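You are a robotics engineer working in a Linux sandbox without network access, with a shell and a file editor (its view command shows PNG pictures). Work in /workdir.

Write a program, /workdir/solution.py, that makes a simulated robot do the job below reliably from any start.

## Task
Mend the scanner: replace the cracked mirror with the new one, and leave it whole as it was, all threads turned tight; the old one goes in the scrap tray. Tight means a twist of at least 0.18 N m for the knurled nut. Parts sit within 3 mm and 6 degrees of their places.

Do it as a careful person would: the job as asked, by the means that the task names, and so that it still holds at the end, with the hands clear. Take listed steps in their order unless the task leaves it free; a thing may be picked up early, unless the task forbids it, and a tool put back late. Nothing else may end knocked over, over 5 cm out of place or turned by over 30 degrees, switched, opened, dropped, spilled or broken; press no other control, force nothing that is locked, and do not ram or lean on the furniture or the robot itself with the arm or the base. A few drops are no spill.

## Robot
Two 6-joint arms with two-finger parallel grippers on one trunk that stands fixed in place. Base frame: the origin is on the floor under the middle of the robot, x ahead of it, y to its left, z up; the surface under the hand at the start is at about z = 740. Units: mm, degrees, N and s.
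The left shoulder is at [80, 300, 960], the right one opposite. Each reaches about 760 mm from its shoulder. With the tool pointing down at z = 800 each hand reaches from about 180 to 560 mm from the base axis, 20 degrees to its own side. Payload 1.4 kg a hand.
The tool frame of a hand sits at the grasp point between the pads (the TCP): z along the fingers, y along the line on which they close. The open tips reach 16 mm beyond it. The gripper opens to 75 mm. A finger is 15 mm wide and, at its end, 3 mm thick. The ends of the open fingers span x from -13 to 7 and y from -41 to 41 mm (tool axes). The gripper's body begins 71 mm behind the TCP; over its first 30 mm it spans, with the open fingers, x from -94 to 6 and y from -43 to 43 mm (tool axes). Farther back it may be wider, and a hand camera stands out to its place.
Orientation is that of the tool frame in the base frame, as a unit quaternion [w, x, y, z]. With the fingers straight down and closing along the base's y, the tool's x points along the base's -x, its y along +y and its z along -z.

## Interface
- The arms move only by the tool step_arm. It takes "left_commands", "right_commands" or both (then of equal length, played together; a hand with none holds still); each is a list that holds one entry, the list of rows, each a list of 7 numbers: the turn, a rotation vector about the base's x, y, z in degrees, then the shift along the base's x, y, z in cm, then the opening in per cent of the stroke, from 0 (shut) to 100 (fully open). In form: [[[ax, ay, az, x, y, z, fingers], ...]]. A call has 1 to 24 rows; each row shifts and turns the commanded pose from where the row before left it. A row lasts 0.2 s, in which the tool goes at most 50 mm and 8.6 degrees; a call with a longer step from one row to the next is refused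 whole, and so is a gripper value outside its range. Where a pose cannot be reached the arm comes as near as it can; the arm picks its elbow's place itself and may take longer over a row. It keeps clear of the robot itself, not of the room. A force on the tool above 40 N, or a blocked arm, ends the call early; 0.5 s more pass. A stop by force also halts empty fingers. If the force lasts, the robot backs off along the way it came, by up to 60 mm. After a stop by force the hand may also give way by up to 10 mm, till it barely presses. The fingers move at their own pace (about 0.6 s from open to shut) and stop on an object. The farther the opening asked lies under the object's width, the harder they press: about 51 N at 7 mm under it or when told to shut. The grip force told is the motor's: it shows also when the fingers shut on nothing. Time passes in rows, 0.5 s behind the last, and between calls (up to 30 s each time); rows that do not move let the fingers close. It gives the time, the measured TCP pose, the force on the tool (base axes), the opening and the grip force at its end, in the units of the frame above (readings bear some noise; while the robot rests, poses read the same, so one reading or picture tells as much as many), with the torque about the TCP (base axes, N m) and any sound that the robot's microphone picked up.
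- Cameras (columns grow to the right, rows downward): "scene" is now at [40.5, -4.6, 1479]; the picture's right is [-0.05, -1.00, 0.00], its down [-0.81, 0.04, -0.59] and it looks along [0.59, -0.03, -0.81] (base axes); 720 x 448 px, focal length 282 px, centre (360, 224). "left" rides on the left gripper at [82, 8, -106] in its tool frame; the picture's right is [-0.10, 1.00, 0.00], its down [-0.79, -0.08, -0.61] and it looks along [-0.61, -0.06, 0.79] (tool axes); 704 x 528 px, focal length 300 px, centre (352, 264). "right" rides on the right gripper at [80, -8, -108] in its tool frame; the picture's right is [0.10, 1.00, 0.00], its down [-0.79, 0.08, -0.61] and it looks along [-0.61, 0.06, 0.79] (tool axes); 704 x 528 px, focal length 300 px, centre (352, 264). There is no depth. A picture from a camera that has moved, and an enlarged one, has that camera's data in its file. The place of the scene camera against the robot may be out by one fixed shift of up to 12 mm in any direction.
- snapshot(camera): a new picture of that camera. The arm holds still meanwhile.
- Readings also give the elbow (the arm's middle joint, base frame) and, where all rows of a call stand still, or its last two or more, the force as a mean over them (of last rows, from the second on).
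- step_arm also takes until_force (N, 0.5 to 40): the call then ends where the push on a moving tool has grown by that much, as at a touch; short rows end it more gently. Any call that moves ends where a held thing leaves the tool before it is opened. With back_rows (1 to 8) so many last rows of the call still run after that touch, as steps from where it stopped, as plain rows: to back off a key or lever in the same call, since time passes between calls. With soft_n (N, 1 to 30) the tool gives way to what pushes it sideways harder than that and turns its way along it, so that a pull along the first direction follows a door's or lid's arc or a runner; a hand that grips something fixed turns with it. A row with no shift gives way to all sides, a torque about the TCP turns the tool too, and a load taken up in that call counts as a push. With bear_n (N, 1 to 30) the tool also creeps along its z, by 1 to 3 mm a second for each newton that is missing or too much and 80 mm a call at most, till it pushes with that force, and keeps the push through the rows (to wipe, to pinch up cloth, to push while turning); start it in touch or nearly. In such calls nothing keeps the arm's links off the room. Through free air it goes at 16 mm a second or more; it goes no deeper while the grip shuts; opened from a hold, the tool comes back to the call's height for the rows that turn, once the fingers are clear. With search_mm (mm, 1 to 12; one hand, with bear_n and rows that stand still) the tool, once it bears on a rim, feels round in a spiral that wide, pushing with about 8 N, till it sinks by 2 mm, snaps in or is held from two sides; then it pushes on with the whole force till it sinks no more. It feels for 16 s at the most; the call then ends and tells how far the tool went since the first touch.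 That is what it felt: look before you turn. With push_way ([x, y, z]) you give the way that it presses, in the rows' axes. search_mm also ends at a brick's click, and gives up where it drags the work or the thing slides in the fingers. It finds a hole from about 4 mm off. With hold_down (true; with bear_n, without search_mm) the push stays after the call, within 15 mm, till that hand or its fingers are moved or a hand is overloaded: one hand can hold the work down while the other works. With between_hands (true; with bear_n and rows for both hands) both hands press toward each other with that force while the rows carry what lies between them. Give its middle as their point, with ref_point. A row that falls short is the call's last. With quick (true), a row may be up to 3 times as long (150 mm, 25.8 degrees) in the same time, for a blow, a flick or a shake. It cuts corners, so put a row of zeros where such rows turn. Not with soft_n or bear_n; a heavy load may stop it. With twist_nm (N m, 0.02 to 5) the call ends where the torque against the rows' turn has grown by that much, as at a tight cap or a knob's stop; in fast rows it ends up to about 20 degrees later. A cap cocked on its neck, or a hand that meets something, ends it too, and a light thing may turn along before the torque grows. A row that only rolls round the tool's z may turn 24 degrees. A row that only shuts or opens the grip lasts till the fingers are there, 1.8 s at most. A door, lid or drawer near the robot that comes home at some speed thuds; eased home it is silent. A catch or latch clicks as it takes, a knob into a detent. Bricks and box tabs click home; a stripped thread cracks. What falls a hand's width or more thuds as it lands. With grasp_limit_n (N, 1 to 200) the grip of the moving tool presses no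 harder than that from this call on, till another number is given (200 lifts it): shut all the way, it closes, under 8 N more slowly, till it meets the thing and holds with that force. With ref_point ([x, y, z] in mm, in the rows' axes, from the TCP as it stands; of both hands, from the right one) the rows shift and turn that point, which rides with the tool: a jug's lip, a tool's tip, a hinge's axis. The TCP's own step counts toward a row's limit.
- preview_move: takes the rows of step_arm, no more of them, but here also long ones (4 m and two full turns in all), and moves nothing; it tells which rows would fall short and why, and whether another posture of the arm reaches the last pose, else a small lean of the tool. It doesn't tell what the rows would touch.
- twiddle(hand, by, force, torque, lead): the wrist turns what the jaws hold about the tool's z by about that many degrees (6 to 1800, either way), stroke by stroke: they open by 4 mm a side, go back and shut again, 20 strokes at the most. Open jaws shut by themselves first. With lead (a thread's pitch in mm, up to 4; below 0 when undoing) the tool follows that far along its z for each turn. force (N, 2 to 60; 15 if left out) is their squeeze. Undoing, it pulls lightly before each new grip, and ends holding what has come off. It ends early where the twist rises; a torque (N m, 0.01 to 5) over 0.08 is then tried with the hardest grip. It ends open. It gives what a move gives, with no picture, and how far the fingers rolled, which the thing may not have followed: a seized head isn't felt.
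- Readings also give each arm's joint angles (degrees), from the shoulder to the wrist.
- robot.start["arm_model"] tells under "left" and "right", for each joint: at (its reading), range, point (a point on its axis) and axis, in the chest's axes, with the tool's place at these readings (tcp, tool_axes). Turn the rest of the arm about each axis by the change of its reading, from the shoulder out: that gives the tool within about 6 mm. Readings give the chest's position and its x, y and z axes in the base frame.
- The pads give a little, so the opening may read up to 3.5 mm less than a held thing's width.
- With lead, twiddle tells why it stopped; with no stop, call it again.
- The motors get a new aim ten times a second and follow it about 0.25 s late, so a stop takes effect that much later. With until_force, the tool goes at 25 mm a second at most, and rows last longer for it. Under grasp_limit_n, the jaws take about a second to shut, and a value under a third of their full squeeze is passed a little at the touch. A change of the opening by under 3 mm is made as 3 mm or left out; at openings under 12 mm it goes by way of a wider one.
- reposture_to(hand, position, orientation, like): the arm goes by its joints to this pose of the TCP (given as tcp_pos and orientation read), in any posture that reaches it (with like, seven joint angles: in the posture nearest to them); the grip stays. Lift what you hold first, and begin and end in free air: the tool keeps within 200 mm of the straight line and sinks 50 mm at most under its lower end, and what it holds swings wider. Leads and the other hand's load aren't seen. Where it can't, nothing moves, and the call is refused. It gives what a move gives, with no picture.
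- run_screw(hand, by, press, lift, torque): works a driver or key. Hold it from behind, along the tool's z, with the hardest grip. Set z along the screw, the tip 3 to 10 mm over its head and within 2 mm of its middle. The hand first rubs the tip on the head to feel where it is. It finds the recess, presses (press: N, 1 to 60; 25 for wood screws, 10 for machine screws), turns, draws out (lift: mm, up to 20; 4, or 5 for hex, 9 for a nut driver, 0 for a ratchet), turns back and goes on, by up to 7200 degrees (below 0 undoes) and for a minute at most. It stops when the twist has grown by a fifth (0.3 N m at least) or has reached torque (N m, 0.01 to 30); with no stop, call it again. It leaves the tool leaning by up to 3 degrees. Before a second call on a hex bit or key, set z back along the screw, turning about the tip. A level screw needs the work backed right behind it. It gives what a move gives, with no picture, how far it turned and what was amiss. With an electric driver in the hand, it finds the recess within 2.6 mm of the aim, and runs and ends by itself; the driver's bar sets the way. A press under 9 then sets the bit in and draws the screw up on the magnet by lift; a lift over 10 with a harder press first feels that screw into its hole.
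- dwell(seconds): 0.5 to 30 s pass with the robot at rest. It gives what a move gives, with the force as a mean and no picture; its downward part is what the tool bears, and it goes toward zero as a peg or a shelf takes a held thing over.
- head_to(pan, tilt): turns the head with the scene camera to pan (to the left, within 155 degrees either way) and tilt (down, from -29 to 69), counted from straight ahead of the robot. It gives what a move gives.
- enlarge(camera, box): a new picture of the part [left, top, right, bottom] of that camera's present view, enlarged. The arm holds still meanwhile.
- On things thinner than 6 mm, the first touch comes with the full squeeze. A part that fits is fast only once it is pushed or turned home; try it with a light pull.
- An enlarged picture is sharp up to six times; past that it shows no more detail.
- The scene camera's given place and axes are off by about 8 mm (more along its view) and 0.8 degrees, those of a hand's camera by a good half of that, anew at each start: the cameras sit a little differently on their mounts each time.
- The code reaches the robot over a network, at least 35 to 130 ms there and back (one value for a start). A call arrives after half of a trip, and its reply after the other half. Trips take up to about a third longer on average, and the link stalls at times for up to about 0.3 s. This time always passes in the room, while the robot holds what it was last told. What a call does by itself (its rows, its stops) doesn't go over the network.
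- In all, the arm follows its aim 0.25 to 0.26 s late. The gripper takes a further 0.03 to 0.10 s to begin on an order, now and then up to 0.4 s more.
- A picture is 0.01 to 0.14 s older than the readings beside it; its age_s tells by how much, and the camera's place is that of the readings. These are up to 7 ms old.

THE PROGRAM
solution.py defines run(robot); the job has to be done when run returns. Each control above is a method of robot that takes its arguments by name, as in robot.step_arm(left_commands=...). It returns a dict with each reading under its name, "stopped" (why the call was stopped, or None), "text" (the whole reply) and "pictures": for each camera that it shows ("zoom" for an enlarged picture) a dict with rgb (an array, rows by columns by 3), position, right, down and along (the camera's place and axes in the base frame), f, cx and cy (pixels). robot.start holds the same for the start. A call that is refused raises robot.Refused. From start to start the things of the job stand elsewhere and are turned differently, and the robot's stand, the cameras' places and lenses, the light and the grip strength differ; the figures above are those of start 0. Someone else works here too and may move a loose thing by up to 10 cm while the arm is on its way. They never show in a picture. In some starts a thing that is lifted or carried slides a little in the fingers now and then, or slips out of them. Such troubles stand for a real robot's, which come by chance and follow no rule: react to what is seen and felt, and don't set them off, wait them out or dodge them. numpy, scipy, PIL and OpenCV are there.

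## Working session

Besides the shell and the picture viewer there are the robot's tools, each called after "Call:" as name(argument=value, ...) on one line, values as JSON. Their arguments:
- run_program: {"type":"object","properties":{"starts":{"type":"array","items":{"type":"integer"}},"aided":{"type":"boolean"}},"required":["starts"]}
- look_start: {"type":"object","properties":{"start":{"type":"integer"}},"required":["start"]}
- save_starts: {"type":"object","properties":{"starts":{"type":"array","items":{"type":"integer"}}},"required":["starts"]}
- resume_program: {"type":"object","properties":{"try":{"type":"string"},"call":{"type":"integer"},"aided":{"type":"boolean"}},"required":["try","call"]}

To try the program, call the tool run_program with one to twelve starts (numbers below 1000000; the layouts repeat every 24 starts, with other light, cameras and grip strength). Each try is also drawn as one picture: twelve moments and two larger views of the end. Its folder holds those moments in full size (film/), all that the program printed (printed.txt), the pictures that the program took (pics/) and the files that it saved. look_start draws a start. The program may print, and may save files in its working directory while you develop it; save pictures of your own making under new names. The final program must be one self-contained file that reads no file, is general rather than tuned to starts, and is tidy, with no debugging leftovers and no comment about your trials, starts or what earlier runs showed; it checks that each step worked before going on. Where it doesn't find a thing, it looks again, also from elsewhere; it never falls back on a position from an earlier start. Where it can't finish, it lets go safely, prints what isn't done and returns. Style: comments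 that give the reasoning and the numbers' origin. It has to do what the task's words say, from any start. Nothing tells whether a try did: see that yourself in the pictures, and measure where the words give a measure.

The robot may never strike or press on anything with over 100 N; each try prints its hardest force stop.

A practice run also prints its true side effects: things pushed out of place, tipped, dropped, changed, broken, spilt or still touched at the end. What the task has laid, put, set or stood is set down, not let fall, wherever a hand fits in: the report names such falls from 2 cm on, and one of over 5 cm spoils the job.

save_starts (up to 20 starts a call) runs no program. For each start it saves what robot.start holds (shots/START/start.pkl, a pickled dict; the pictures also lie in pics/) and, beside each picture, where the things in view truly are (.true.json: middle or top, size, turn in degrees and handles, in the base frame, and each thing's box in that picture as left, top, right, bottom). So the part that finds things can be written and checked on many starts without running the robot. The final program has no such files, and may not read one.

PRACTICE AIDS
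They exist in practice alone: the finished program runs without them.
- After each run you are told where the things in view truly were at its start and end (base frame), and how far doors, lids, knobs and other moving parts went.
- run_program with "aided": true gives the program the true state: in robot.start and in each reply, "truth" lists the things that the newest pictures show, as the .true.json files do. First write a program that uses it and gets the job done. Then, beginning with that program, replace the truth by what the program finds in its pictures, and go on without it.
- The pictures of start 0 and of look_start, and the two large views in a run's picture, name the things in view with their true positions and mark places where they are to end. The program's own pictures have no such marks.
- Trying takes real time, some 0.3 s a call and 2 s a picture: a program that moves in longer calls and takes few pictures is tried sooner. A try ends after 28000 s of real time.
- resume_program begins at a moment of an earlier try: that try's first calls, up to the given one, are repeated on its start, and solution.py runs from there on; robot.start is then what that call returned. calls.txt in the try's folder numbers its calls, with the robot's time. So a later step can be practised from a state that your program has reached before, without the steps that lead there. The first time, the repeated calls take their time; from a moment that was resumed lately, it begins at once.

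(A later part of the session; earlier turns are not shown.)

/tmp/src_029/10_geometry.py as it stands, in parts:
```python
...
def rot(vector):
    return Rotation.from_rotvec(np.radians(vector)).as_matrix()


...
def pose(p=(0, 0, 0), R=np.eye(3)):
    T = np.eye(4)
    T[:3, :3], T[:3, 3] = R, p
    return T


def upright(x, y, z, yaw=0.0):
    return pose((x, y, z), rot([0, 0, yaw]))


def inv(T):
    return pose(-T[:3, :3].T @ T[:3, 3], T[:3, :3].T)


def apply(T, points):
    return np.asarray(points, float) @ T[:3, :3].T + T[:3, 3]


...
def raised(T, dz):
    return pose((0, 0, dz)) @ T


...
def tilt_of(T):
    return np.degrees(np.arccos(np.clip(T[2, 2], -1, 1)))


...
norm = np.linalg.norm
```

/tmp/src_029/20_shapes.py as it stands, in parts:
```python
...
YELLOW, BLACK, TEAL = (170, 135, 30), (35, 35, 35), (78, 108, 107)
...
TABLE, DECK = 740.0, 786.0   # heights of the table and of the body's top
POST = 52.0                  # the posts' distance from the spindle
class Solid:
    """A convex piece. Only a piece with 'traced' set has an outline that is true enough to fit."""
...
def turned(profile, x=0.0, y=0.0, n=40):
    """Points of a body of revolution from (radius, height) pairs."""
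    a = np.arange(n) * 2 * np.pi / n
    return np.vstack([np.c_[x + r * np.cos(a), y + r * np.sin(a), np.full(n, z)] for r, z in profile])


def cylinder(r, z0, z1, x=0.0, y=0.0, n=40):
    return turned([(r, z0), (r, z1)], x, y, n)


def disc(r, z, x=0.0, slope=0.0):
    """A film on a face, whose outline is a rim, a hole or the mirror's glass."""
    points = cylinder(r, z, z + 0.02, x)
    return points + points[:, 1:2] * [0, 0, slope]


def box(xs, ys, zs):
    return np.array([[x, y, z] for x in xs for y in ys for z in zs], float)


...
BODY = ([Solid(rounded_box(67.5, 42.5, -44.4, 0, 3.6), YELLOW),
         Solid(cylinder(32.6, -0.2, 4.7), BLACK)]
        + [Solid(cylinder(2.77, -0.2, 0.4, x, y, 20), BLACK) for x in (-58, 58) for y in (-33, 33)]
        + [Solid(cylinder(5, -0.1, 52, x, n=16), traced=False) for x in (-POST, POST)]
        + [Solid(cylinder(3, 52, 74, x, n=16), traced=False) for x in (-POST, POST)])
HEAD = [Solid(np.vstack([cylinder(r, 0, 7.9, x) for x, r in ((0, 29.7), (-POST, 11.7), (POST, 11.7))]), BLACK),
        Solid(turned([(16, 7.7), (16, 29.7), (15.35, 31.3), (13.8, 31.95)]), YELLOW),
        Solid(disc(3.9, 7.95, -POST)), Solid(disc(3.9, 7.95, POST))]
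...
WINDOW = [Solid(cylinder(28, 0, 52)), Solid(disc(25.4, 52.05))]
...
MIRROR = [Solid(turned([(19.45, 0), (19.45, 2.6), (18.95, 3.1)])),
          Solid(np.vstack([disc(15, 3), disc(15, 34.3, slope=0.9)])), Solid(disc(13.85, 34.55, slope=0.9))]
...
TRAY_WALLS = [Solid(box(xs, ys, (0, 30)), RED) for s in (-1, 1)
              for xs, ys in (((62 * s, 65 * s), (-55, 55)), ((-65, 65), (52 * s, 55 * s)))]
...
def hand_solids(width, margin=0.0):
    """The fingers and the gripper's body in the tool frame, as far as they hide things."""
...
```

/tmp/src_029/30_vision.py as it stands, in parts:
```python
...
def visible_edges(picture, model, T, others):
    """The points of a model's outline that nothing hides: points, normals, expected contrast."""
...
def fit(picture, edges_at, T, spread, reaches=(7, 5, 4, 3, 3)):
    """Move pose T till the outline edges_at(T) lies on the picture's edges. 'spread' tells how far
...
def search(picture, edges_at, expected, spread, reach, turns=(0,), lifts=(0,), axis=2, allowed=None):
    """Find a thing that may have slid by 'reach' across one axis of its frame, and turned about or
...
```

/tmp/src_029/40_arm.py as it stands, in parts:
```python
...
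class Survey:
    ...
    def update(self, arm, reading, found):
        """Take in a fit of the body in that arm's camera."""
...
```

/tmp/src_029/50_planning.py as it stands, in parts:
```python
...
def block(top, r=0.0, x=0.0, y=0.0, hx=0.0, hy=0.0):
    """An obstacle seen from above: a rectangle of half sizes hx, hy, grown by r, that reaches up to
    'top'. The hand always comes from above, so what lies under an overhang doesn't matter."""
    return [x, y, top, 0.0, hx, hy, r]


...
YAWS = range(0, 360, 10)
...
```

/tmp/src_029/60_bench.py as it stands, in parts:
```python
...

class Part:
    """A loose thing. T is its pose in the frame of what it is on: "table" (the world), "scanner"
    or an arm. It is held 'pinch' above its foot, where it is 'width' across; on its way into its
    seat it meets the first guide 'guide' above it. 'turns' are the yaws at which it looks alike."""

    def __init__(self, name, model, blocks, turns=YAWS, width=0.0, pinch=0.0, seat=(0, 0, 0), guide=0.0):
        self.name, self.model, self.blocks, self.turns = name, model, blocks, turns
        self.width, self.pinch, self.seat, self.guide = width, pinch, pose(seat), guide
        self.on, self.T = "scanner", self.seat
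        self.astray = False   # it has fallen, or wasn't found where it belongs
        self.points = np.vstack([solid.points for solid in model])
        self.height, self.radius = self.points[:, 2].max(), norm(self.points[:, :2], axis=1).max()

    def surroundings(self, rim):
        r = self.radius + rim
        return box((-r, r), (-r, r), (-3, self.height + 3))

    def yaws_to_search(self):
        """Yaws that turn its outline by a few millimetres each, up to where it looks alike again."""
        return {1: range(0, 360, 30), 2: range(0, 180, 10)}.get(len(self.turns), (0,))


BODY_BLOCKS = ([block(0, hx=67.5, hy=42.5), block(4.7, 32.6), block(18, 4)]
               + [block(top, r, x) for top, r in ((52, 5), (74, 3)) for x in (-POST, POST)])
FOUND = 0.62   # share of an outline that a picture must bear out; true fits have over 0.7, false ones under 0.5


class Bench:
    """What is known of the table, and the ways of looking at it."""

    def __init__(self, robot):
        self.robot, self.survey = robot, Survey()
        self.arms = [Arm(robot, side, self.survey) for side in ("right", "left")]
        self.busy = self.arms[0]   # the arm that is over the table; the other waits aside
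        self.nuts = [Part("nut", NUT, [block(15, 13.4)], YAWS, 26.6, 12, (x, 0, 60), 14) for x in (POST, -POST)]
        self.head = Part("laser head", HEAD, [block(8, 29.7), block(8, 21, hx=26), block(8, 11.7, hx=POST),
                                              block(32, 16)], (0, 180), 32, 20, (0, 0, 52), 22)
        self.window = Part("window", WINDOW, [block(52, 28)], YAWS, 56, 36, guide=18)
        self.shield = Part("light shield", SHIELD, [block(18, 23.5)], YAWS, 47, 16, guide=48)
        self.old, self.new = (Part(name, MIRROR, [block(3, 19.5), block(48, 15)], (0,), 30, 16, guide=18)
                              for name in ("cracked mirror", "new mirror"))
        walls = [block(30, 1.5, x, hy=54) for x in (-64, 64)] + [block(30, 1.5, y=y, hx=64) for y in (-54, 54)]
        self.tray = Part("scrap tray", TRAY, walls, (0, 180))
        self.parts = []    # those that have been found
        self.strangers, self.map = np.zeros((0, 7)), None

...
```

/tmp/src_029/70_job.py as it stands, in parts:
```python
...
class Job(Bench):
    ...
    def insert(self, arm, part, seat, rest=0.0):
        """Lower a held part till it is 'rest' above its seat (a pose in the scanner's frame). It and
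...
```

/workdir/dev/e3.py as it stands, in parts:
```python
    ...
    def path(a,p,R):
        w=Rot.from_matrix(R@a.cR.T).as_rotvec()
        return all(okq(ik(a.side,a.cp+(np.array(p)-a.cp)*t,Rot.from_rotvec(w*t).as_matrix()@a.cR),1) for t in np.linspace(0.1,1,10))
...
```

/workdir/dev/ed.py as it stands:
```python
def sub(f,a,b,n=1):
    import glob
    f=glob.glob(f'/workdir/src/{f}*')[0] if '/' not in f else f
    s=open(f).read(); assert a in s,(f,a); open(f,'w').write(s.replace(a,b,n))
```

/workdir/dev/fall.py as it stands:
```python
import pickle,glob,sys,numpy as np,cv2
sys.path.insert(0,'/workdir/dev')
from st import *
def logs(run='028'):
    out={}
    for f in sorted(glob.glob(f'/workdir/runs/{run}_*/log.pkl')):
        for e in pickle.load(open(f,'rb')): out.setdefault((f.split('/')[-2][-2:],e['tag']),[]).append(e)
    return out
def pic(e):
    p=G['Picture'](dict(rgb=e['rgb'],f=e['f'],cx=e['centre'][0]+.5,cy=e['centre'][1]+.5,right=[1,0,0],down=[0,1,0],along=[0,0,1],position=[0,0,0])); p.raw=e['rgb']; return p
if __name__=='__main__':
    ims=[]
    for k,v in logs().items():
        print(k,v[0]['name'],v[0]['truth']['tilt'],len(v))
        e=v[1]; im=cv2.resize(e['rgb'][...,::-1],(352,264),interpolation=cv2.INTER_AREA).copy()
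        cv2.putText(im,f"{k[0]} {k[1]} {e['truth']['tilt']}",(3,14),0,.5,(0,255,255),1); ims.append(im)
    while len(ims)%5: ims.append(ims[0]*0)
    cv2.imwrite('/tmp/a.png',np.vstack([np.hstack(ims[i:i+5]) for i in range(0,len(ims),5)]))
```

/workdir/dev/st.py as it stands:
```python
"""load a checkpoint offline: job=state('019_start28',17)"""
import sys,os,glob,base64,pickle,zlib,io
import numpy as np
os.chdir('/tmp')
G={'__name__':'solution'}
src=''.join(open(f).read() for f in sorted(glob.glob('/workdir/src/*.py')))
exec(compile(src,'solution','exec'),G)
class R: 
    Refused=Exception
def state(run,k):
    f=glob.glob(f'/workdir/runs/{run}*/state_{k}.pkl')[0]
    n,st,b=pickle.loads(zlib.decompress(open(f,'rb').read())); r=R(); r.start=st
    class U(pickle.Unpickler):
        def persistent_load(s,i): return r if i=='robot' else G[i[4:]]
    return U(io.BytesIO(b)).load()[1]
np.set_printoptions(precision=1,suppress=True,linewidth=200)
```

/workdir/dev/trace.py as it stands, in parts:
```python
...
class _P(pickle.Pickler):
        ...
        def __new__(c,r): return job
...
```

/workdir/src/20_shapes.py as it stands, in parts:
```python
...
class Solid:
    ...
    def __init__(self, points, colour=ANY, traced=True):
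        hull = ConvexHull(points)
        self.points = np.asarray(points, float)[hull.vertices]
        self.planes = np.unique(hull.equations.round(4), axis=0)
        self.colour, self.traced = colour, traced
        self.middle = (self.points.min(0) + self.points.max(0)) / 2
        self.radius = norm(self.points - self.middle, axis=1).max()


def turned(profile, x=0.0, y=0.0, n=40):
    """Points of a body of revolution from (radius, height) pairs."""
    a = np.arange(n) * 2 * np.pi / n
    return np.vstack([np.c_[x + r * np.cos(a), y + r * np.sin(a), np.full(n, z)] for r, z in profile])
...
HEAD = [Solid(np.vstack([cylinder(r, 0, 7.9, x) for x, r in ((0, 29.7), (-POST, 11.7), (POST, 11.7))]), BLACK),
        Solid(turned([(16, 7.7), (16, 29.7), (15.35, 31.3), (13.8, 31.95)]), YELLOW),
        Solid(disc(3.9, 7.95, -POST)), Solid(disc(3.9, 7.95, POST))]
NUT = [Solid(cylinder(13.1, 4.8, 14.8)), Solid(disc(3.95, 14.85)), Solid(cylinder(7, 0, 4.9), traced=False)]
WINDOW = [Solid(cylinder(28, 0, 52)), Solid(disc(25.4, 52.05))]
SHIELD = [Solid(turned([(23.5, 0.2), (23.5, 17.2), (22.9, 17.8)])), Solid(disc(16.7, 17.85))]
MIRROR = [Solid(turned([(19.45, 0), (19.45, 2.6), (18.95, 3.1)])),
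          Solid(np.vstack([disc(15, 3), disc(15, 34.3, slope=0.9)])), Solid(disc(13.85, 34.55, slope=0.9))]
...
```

View /tmp/a.png

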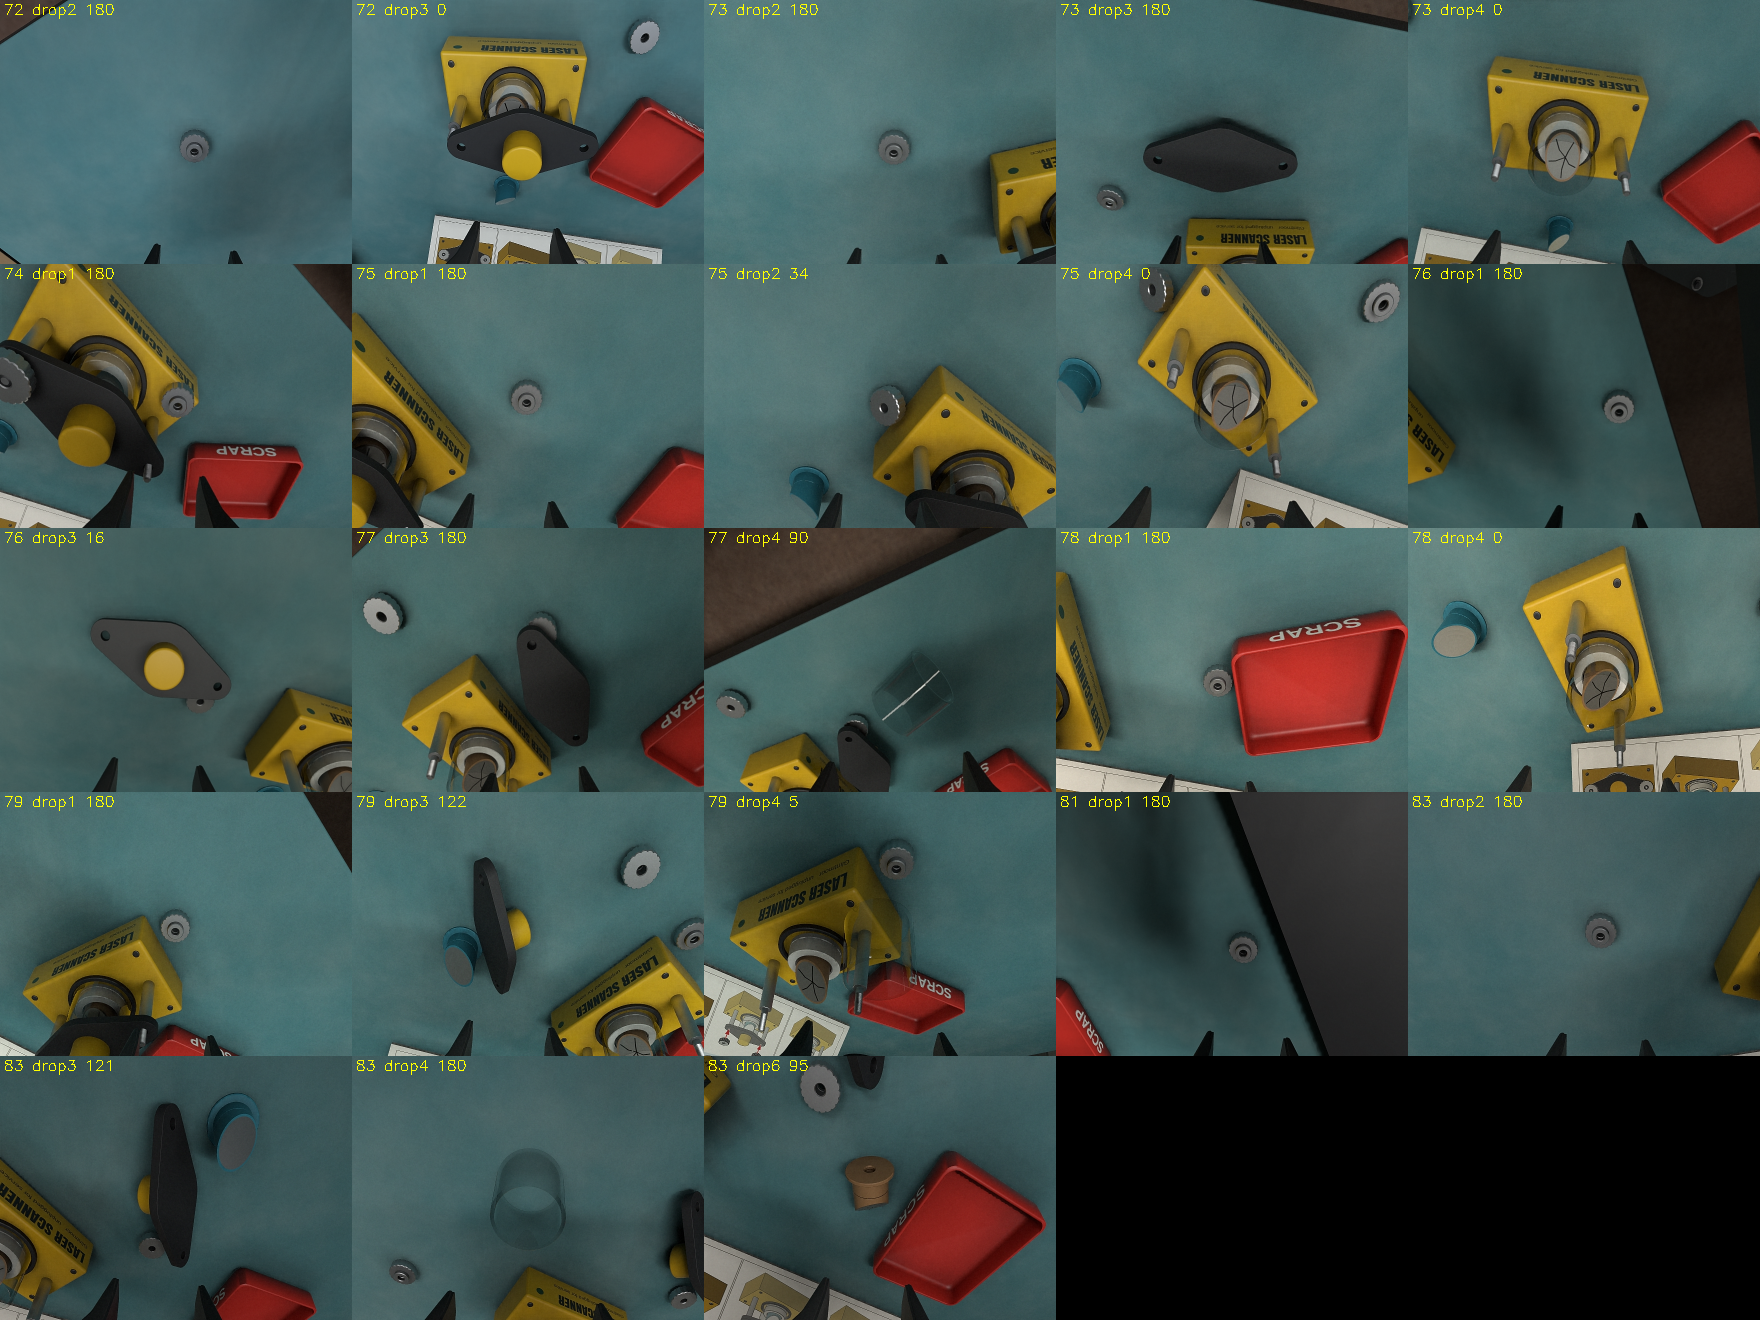

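```bash
cd /workdir
cat > /tmp/e1.py <<'E'
import sys; sys.path.insert(0,'/workdir/dev')
from ed import sub
sub('20','''        self.radius = norm(self.points - self.middle, axis=1).max()
''','''        self.radius = norm(self.points - self.middle, axis=1).max()

    def distance(self, points):
        """How near the nearest of the points comes, or a little less."""
        return (points @ self.planes[:, :3].T + self.planes[:, 3]).max(1).min()
''')
sub('20','''        Solid(turned([(16, 7.7), (16, 29.7), (15.35, 31.3), (13.8, 31.95)]), YELLOW),
        Solid(disc(3.9, 7.95, -POST)), Solid(disc(3.9, 7.95, POST))]
NUT = [Solid(cylinder(13.1, 4.8, 14.8)), Solid(disc(3.95, 14.85)), Solid(cylinder(7, 0, 4.9), traced=False)]
''','''        Solid(turned([(16, 7.7), (16, 29.7), (15.35, 31.3), (13.8, 31.95)]), YELLOW),
        *(Solid(disc(3.9, z, x)) for z in (-0.07, 7.95) for x in (-POST, POST))]
NUT = [Solid(cylinder(13.1, 4.8, 14.8)), Solid(cylinder(7, 0, 4.9), traced=False),
       Solid(disc(3.95, 14.85)), Solid(disc(3.95, -0.07)), Solid(disc(7, -0.04))]
''')
sub('20','''WINDOW = [Solid(cylinder(28, 0, 52)), Solid(disc(25.4, 52.05))]
SHIELD = [Solid(turned([(23.5, 0.2), (23.5, 17.2), (22.9, 17.8)])), Solid(disc(16.7, 17.85))]
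''','''WINDOW = [Solid(cylinder(28, 0, 52)), Solid(disc(25.4, 52.05)), Solid(disc(25.4, -0.07))]
SHIELD = [Solid(turned([(23.5, 0.2), (23.5, 17.2), (22.9, 17.8)])), Solid(disc(16.7, 17.85)), Solid(disc(16.7, 0.13))]
''')
s=open('/workdir/src/60_bench.py').read()
a=s.index('class Part:'); b=s.index('BODY_BLOCKS =')
s=s[:a]+'''class Part:
    """A loose thing. T is its pose in the frame of what it is on: "table" (the world), "scanner"
    or an arm. It is held 'pinch' above its foot, where it is 'width' across; on its way into its
    seat it meets the first guide 'guide' above it. 'turns' are the yaws at which it looks alike.
    'rests' are the other ways in which it can lie, as arguments of lay."""

    def __init__(self, name, model, blocks, turns=YAWS, width=0.0, pinch=0.0, seat=(0, 0, 0), guide=0.0, rests=()):
        self.name, self.seat, self.guide, self.rests = name, pose(seat), guide, [(), *rests]
        self.on, self.T = "scanner", self.seat
        self.astray = False   # it has fallen, or wasn't found where it belongs
        self.standing = model, blocks, turns, width, pinch
        self.lay()

    def lay(self, tilt=0, spin=0, waist=0.0, width=None):
        """A part that has fallen over is dealt with as an upright thing of another shape: spun about
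        its axis and tipped about y. It is then held at 'waist' on that axis, which lies over the origin."""
        self.model, self.blocks, self.turns, self.width, self.pinch = self.standing
        self.points, self.lie, self.tipped = np.vstack([solid.points for solid in self.model]), np.eye(4), tilt > 0
        if self.tipped:
            lie = pose(R=rot([0, tilt, 0]) @ rot([0, 0, spin])) @ pose((0, 0, -waist))
            self.lie = raised(lie, -apply(lie, self.points)[:, 2].min())
            self.model = [Solid(apply(self.lie, solid.points), solid.colour, solid.traced) for solid in self.model]
            self.points, self.turns = apply(self.lie, self.points), self.turns if tilt == 180 else (0,)
            self.width, self.pinch = width or self.width, max(self.lie[2, 3] - lie[2, 3], 12.5)
        self.height, self.radius = self.points[:, 2].max(), norm(self.points[:, :2], axis=1).max()
        if self.tipped:
            self.blocks = [block(self.height, self.radius)]
        return self

    def surroundings(self, rim):
        r = self.radius + rim
        return box((-r, r), (-r, r), (-3, self.height + 3))

    def yaws_to_search(self):
        """Yaws that turn its outline by a few millimetres each, up to where it looks alike again."""
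        return (0,) if self.turns is YAWS else range(0, 360 // len(self.turns), 30 if self.radius < 30 else 10)


# How the parts can lie, from their shapes: tilt, spin, and where they are then held. The head may also be
# propped on something. Window and shield are alike at both ends.
NUT_RESTS = [(tilt, 0, 9.8) for tilt in (180, 90, 36)]
HEAD_RESTS = [(180, 0, 4, 59.4), (122, 76, 25), (122, 104, 25), (122, 90, 25), (16, 0, 20), (16, 90, 20)]
MIRROR_RESTS = [(95, 270, 19), (98, 0, 19), (98, 180, 19), (104, 90, 19), (138, 90, 16)]
'''+s[b:]
open('/workdir/src/60_bench.py','w').write(s)
sub('60','''        self.nuts = [Part("nut", NUT, [block(15, 13.4)], YAWS, 26.6, 12, (x, 0, 60), 14) for x in (POST, -POST)]
        self.head = Part("laser head", HEAD, [block(8, 29.7), block(8, 21, hx=26), block(8, 11.7, hx=POST),
                                              block(32, 16)], (0, 180), 32, 20, (0, 0, 52), 22)
        self.window = Part("window", WINDOW, [block(52, 28)], YAWS, 56, 36, guide=18)
        self.shield = Part("light shield", SHIELD, [block(18, 23.5)], YAWS, 47, 16, guide=48)
        self.old, self.new = (Part(name, MIRROR, [block(3, 19.5), block(48, 15)], (0,), 30, 16, guide=18)
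                              for name in ("cracked mirror", "new mirror"))
''','''        self.nuts = [Part("nut", NUT, [block(15, 13.4)], YAWS, 26.6, 12, (x, 0, 60), 14, NUT_RESTS)
                     for x in (POST, -POST)]
        plate = [block(8, 29.7), block(8, 21, hx=26), block(8, 11.7, hx=POST)]
        self.head = Part("laser head", HEAD, plate + [block(32, 16)], (0, 180), 32, 20, (0, 0, 52), 22, HEAD_RESTS)
        self.window = Part("window", WINDOW, [block(52, 28)], YAWS, 56, 36, guide=18, rests=[(90, 0, 26)])
        self.shield = Part("light shield", SHIELD, [block(18, 23.5)], YAWS, 47, 16, guide=48, rests=[(90, 0, 9)])
        self.old, self.new = (Part(name, MIRROR, [block(3, 19.5), block(48, 15)], (0,), 30, 16, guide=18,
                                   rests=MIRROR_RESTS) for name in ("cracked mirror", "new mirror"))
''')
E
python3 /tmp/e1.py && cat > /tmp/rests.py <<'E'
import sys; sys.path.insert(0,'/workdir/dev')
from st import *
globals().update({k:v for k,v in G.items() if not k.startswith('__')})
from scipy.spatial import ConvexHull
# stable rests: local minima of COM height
for name,model,com in (('nut',NUT,(0,0,9)),('head',HEAD,(0,0,10)),('mirror',MIRROR,(0,1.5,16))):
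    P=np.vstack([s.points for s in model])-com
    T=np.arange(0,181,1.);S=np.arange(0,360,2.)
    H=np.array([[-(P@(rot([0,t,0])@rot([0,0,s]))[2]).min() for s in S] for t in T])
    from scipy.ndimage import minimum_filter
    m=(H<=minimum_filter(H,(7,9),mode=('nearest','wrap'))+1e-9)
    print(name,[(int(T[i]),int(S[j]),round(H[i,j],1)) for i,j in np.argwhere(m) if 0<T[i]<180][:40])
E
python3 /tmp/rests.py
```

```text
nut [(90, 4, np.float64(13.1)), (90, 14, np.float64(13.1)), (90, 22, np.float64(13.1)), (90, 32, np.float64(13.1)), (90, 40, np.float64(13.1)), (90, 50, np.float64(13.1)), (90, 58, np.float64(13.1)), (90, 68, np.float64(13.1)), (90, 76, np.float64(13.1)), (90, 86, np.float64(13.1)), (90, 94, np.float64(13.1)), (90, 104, np.float64(13.1)), (90, 112, np.float64(13.1)), (90, 122, np.float64(13.1)), (90, 130, np.float64(13.1)), (90, 140, np.float64(13.1)), (90, 148, np.float64(13.1)), (90, 158, np.float64(13.1)), (90, 166, np.float64(13.1)), (90, 176, np.float64(13.1)), (90, 184, np.float64(13.1)), (90, 194, np.float64(13.1)), (90, 202, np.float64(13.1)), (90, 212, np.float64(13.1)), (90, 220, np.float64(13.1)), (90, 230, np.float64(13.1)), (90, 238, np.float64(13.1)), (90, 248, np.float64(13.1)), (90, 256, np.float64(13.1)), (90, 266, np.float64(13.1)), (90, 274, np.float64(13.1)), (90, 284, np.float64(13.1)), (90, 292, np.float64(13.1)), (90, 302, np.float64(13.1)), (90, 310, np.float64(13.1)), (90, 320, np.float64(13.1)), (90, 328, np.float64(13.1)), (90, 338, np.float64(13.1)), (90, 346, np.float64(13.1)), (90, 356, np.float64(13.1))]
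head [(122, 76, np.float64(24.3)), (122, 86, np.float64(24.3)), (122, 94, np.float64(24.3)), (122, 104, np.float64(24.3)), (122, 256, np.float64(24.3)), (122, 266, np.float64(24.3)), (122, 274, np.float64(24.3)), (122, 284, np.float64(24.3))]
mirror [(95, 266, np.float64(16.7)), (95, 274, np.float64(16.7)), (96, 236, np.float64(16.7)), (96, 246, np.float64(16.7)), (96, 294, np.float64(16.7)), (96, 304, np.float64(16.7)), (98, 4, np.float64(17.5)), (98, 176, np.float64(17.5)), (99, 20, np.float64(17.6)), (99, 160, np.float64(17.6)), (100, 32, np.float64(17.6)), (100, 148, np.float64(17.6)), (104, 86, np.float64(17.2)), (104, 94, np.float64(17.2)), (138, 90, np.float64(14.8))]
```

```bash
cd /workdir && cat > /tmp/t1.py <<'E'
import sys,time; sys.path.insert(0,'/workdir/dev')
from fall import *
globals().update({k:v for k,v in G.items() if not k.startswith('__')})
from multiprocessing import Pool
L=logs()
class Rb: pass
def mkparts():
    b=Bench.__new__(Bench)
    G['Arm_']=G['Arm']; G['Arm']=lambda *a:None
    Bench.__init__(b,None); G['Arm']=G['Arm_']
    return {p.name:p for p in b.nuts+[b.head,b.window,b.shield,b.old,b.new,b.tray]}
def views(v,which):
    P=mkparts(); out=[]
    for e in v[which::2]:
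        things=[(TRAY_WALLS if n=='scrap tray' else P[n].model,T) for n,T in e['others']]+[(hand_solids(e['width'],1.5),e['tool']),(BODY,e['body'])]
        out.append((pic(e),e['camera'],[(s,inv(e['camera'])@T) for m,T in things for s in m]))
    return out
def job(k):
    v=L[k]; t=v[0]['truth']; part=mkparts()[v[0]['name']]; V=views(v,1); t0=time.time(); res=[]
    lvl=TABLE if t['foot_top_z'][0]<745 else t['foot_top_z'][0]
    for rest in part.rests:
        part.lay(*rest); spread=[4,4,2,*[4 if part.tipped else .3]*2,10]; best=(-999,)
        for picture,camera,others in V:
            f=search(picture,lambda T:visible_edges(picture,part.model,T,others),inv(camera)@upright(*t['centre'][:2],lvl),spread,20,part.yaws_to_search())
            T=camera@f.T
            fs=[fit(p,lambda T:visible_edges(p,part.model,T,o),inv(c)@T,spread,(4,3,3)) for p,c,o in V]
            good=sum(f.count for f in fs); n=sum(f.count/max(f.share,1e-6) for f in fs)
            best=max(best,(2*good-n,good,[round(f.share,2) for f in fs],round(T[2,3]-lvl,1),round(tilt_of(T))))
        res.append((best,rest[:2]))
    res.sort(key=lambda r:-r[0][0])
    return f"{k} {part.name} {t['tilt']} lvl {lvl} {time.time()-t0:.0f}s\n"+'\n'.join(f"     {r[1]} score {r[0][0]:.0f} good {r[0][1]} {[float(x) for x in r[0][2]]} dz {r[0][3]} tilt {r[0][4]}" for r in res[:2])
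if __name__=='__main__':
    with Pool(4) as p:
        for s in p.imap(job,list(L)): print(s)
E
nproc; OMP_NUM_THREADS=1 python3 /tmp/t1.py
```

```text
2
('72', 'drop2') nut 180 lvl 740.0 6s
     (180, 0) score 138 good 157 [0.86, 0.86, 0.95] dz -0.5 tilt 1
     () score 64 good 105 [0.63, 0.79, 0.73] dz -1.1 tilt 0
('72', 'drop3') laser head 0 lvl 860.0 28s
     () score 454 good 487 [0.93, 0.94, 0.94] dz 0.8 tilt 0
     (16, 90) score 452 good 486 [0.93, 0.93, 0.95] dz -4.6 tilt 16
('73', 'drop2') nut 180 lvl 740.0 6s
     (180, 0) score 131 good 154 [0.89, 0.88, 0.84] dz -1.6 tilt 3
     () score 9 good 78 [0.59, 0.38, 0.62] dz -1.6 tilt 0
('73', 'drop3') laser head 180 lvl 740.0 24s
     (180, 0) score 348 good 391 [0.81, 0.97, 0.92] dz 0.3 tilt 1
     (16, 0) score 207 good 380 [0.61, 0.74, 0.71] dz 5.6 tilt 14
('73', 'drop4') window 0 lvl 786.0 4s
     () score 144 good 242 [0.72, 0.72, 0.69] dz -2.4 tilt 0
     (90, 0) score -97 good 115 [0.49, 0.28, 0.27] dz -0.8 tilt 5
('74', 'drop1') nut 180 lvl 786.0 5s
     (180, 0) score 114 good 141 [0.82, 0.8, 0.88] dz -0.2 tilt 2
     (90, 0) score -14 good 59 [0.58, 0.31, 0.4] dz 0.0 tilt 4
('75', 'drop1') nut 180 lvl 740.0 6s
     (180, 0) score 141 good 162 [0.89, 0.9, 0.87] dz -1.5 tilt 2
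     () score 35 good 94 [0.69, 0.36, 0.79] dz -1.6 tilt 0
('75', 'drop2') nut 34 lvl 740.0 6s
     (36, 0) score 100 good 123 [0.87, 0.88, 0.76] dz -2.1 tilt 1
     () score 9 good 79 [0.65, 0.53, 0.37] dz 0.3 tilt 0
('75', 'drop4') window 0 lvl 786.0 4s
     () score 163 good 270 [0.73, 0.64, 0.78] dz -2.3 tilt 0
     (90, 0) score -108 good 119 [0.49, 0.24, 0.3] dz -2.4 tilt 2
('76', 'drop1') nut 180 lvl 740.0 6s
     (180, 0) score 143 good 160 [0.9, 0.95, 0.87] dz -0.7 tilt 1
     () score 69 good 109 [0.76, 0.71, 0.73] dz -1.8 tilt 0
('76', 'drop3') laser head 16 lvl 740.0 26s
     (16, 90) score 420 good 502 [0.87, 0.77, 0.94] dz 5.0 tilt 31
     (16, 0) score 418 good 501 [0.88, 0.76, 0.94] dz -5.8 tilt 18
('77', 'drop3') laser head 180 lvl 740.0 29s
     (180, 0) score 256 good 337 [0.82, 0.97, 0.64] dz 1.7 tilt 1
     (16, 0) score -91 good 227 [0.29, 0.71, 0.25] dz 0.8 tilt 12
('77', 'drop4') window 90 lvl 740.0 4s
     (90, 0) score 121 good 230 [0.74, 0.7, 0.62] dz -0.6 tilt 1
     () score -251 good 89 [0.23, 0.3, 0.1] dz 0.9 tilt 0
('78', 'drop1') nut 180 lvl 740.0 6s
     (180, 0) score 94 good 127 [0.78, 0.83, 0.77] dz -0.6 tilt 3
     (36, 0) score -3 good 65 [0.62, 0.39, 0.44] dz -0.5 tilt 1
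('78', 'drop4') window 0 lvl 786.0 5s
     () score 151 good 241 [0.7, 0.74, 0.75] dz -1.4 tilt 0
     (90, 0) score -86 good 111 [0.2, 0.57, 0.35] dz 0.6 tilt 0
('79', 'drop1') nut 180 lvl 740.0 6s
     (180, 0) score 148 good 166 [0.88, 0.92, 0.9] dz -1.9 tilt 2
     () score 31 good 93 [0.63, 0.7, 0.46] dz -1.9 tilt 0
('79', 'drop3') laser head 122 lvl 740.0 27s
     (122, 104) score 301 good 343 [0.89, 0.93, 0.86] dz -1.6 tilt 5
     (122, 90) score 301 good 344 [0.88, 0.93, 0.86] dz -0.7 tilt 4
('79', 'drop4') window 5 lvl 783.0 5s
     () score -76 good 193 [0.46, 0.39, 0.41] dz 2.7 tilt 0
     (90, 0) score -181 good 98 [0.18, 0.06, 0.51] dz 1.3 tilt 2
('81', 'drop1') nut 180 lvl 740.0 7s
     (180, 0) score 99 good 107 [0.91, 0.95, 0.0] dz -0.5 tilt 1
     () score 10 good 77 [0.77, 0.73, 0.1] dz -1.6 tilt 0
('83', 'drop2') nut 180 lvl 740.0 7s
     (180, 0) score 133 good 157 [0.87, 0.85, 0.88] dz 0.2 tilt 1
     () score 25 good 88 [0.71, 0.38, 0.66] dz -1.0 tilt 0
('83', 'drop3') laser head 121 lvl 740.0 19s
     (122, 104) score 355 good 423 [0.96, 0.67, 0.96] dz 0.9 tilt 0
     (122, 90) score 355 good 423 [0.96, 0.67, 0.96] dz 1.5 tilt 11
('83', 'drop4') window 180 lvl 740.0 4s
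     () score 310 good 385 [0.89, 0.83, 0.79] dz -1.5 tilt 0
     (90, 0) score -153 good 117 [0.25, 0.27, 0.38] dz -2.3 tilt 3
('83', 'drop6') cracked mirror 95 lvl 740.0 12s
     (95, 270) score 232 good 244 [0.98, 0.96, 0.92] dz 0.3 tilt 13
     (104, 90) score 114 good 178 [0.77, 0.76, 0.68] dz 2.1 tilt 10
```

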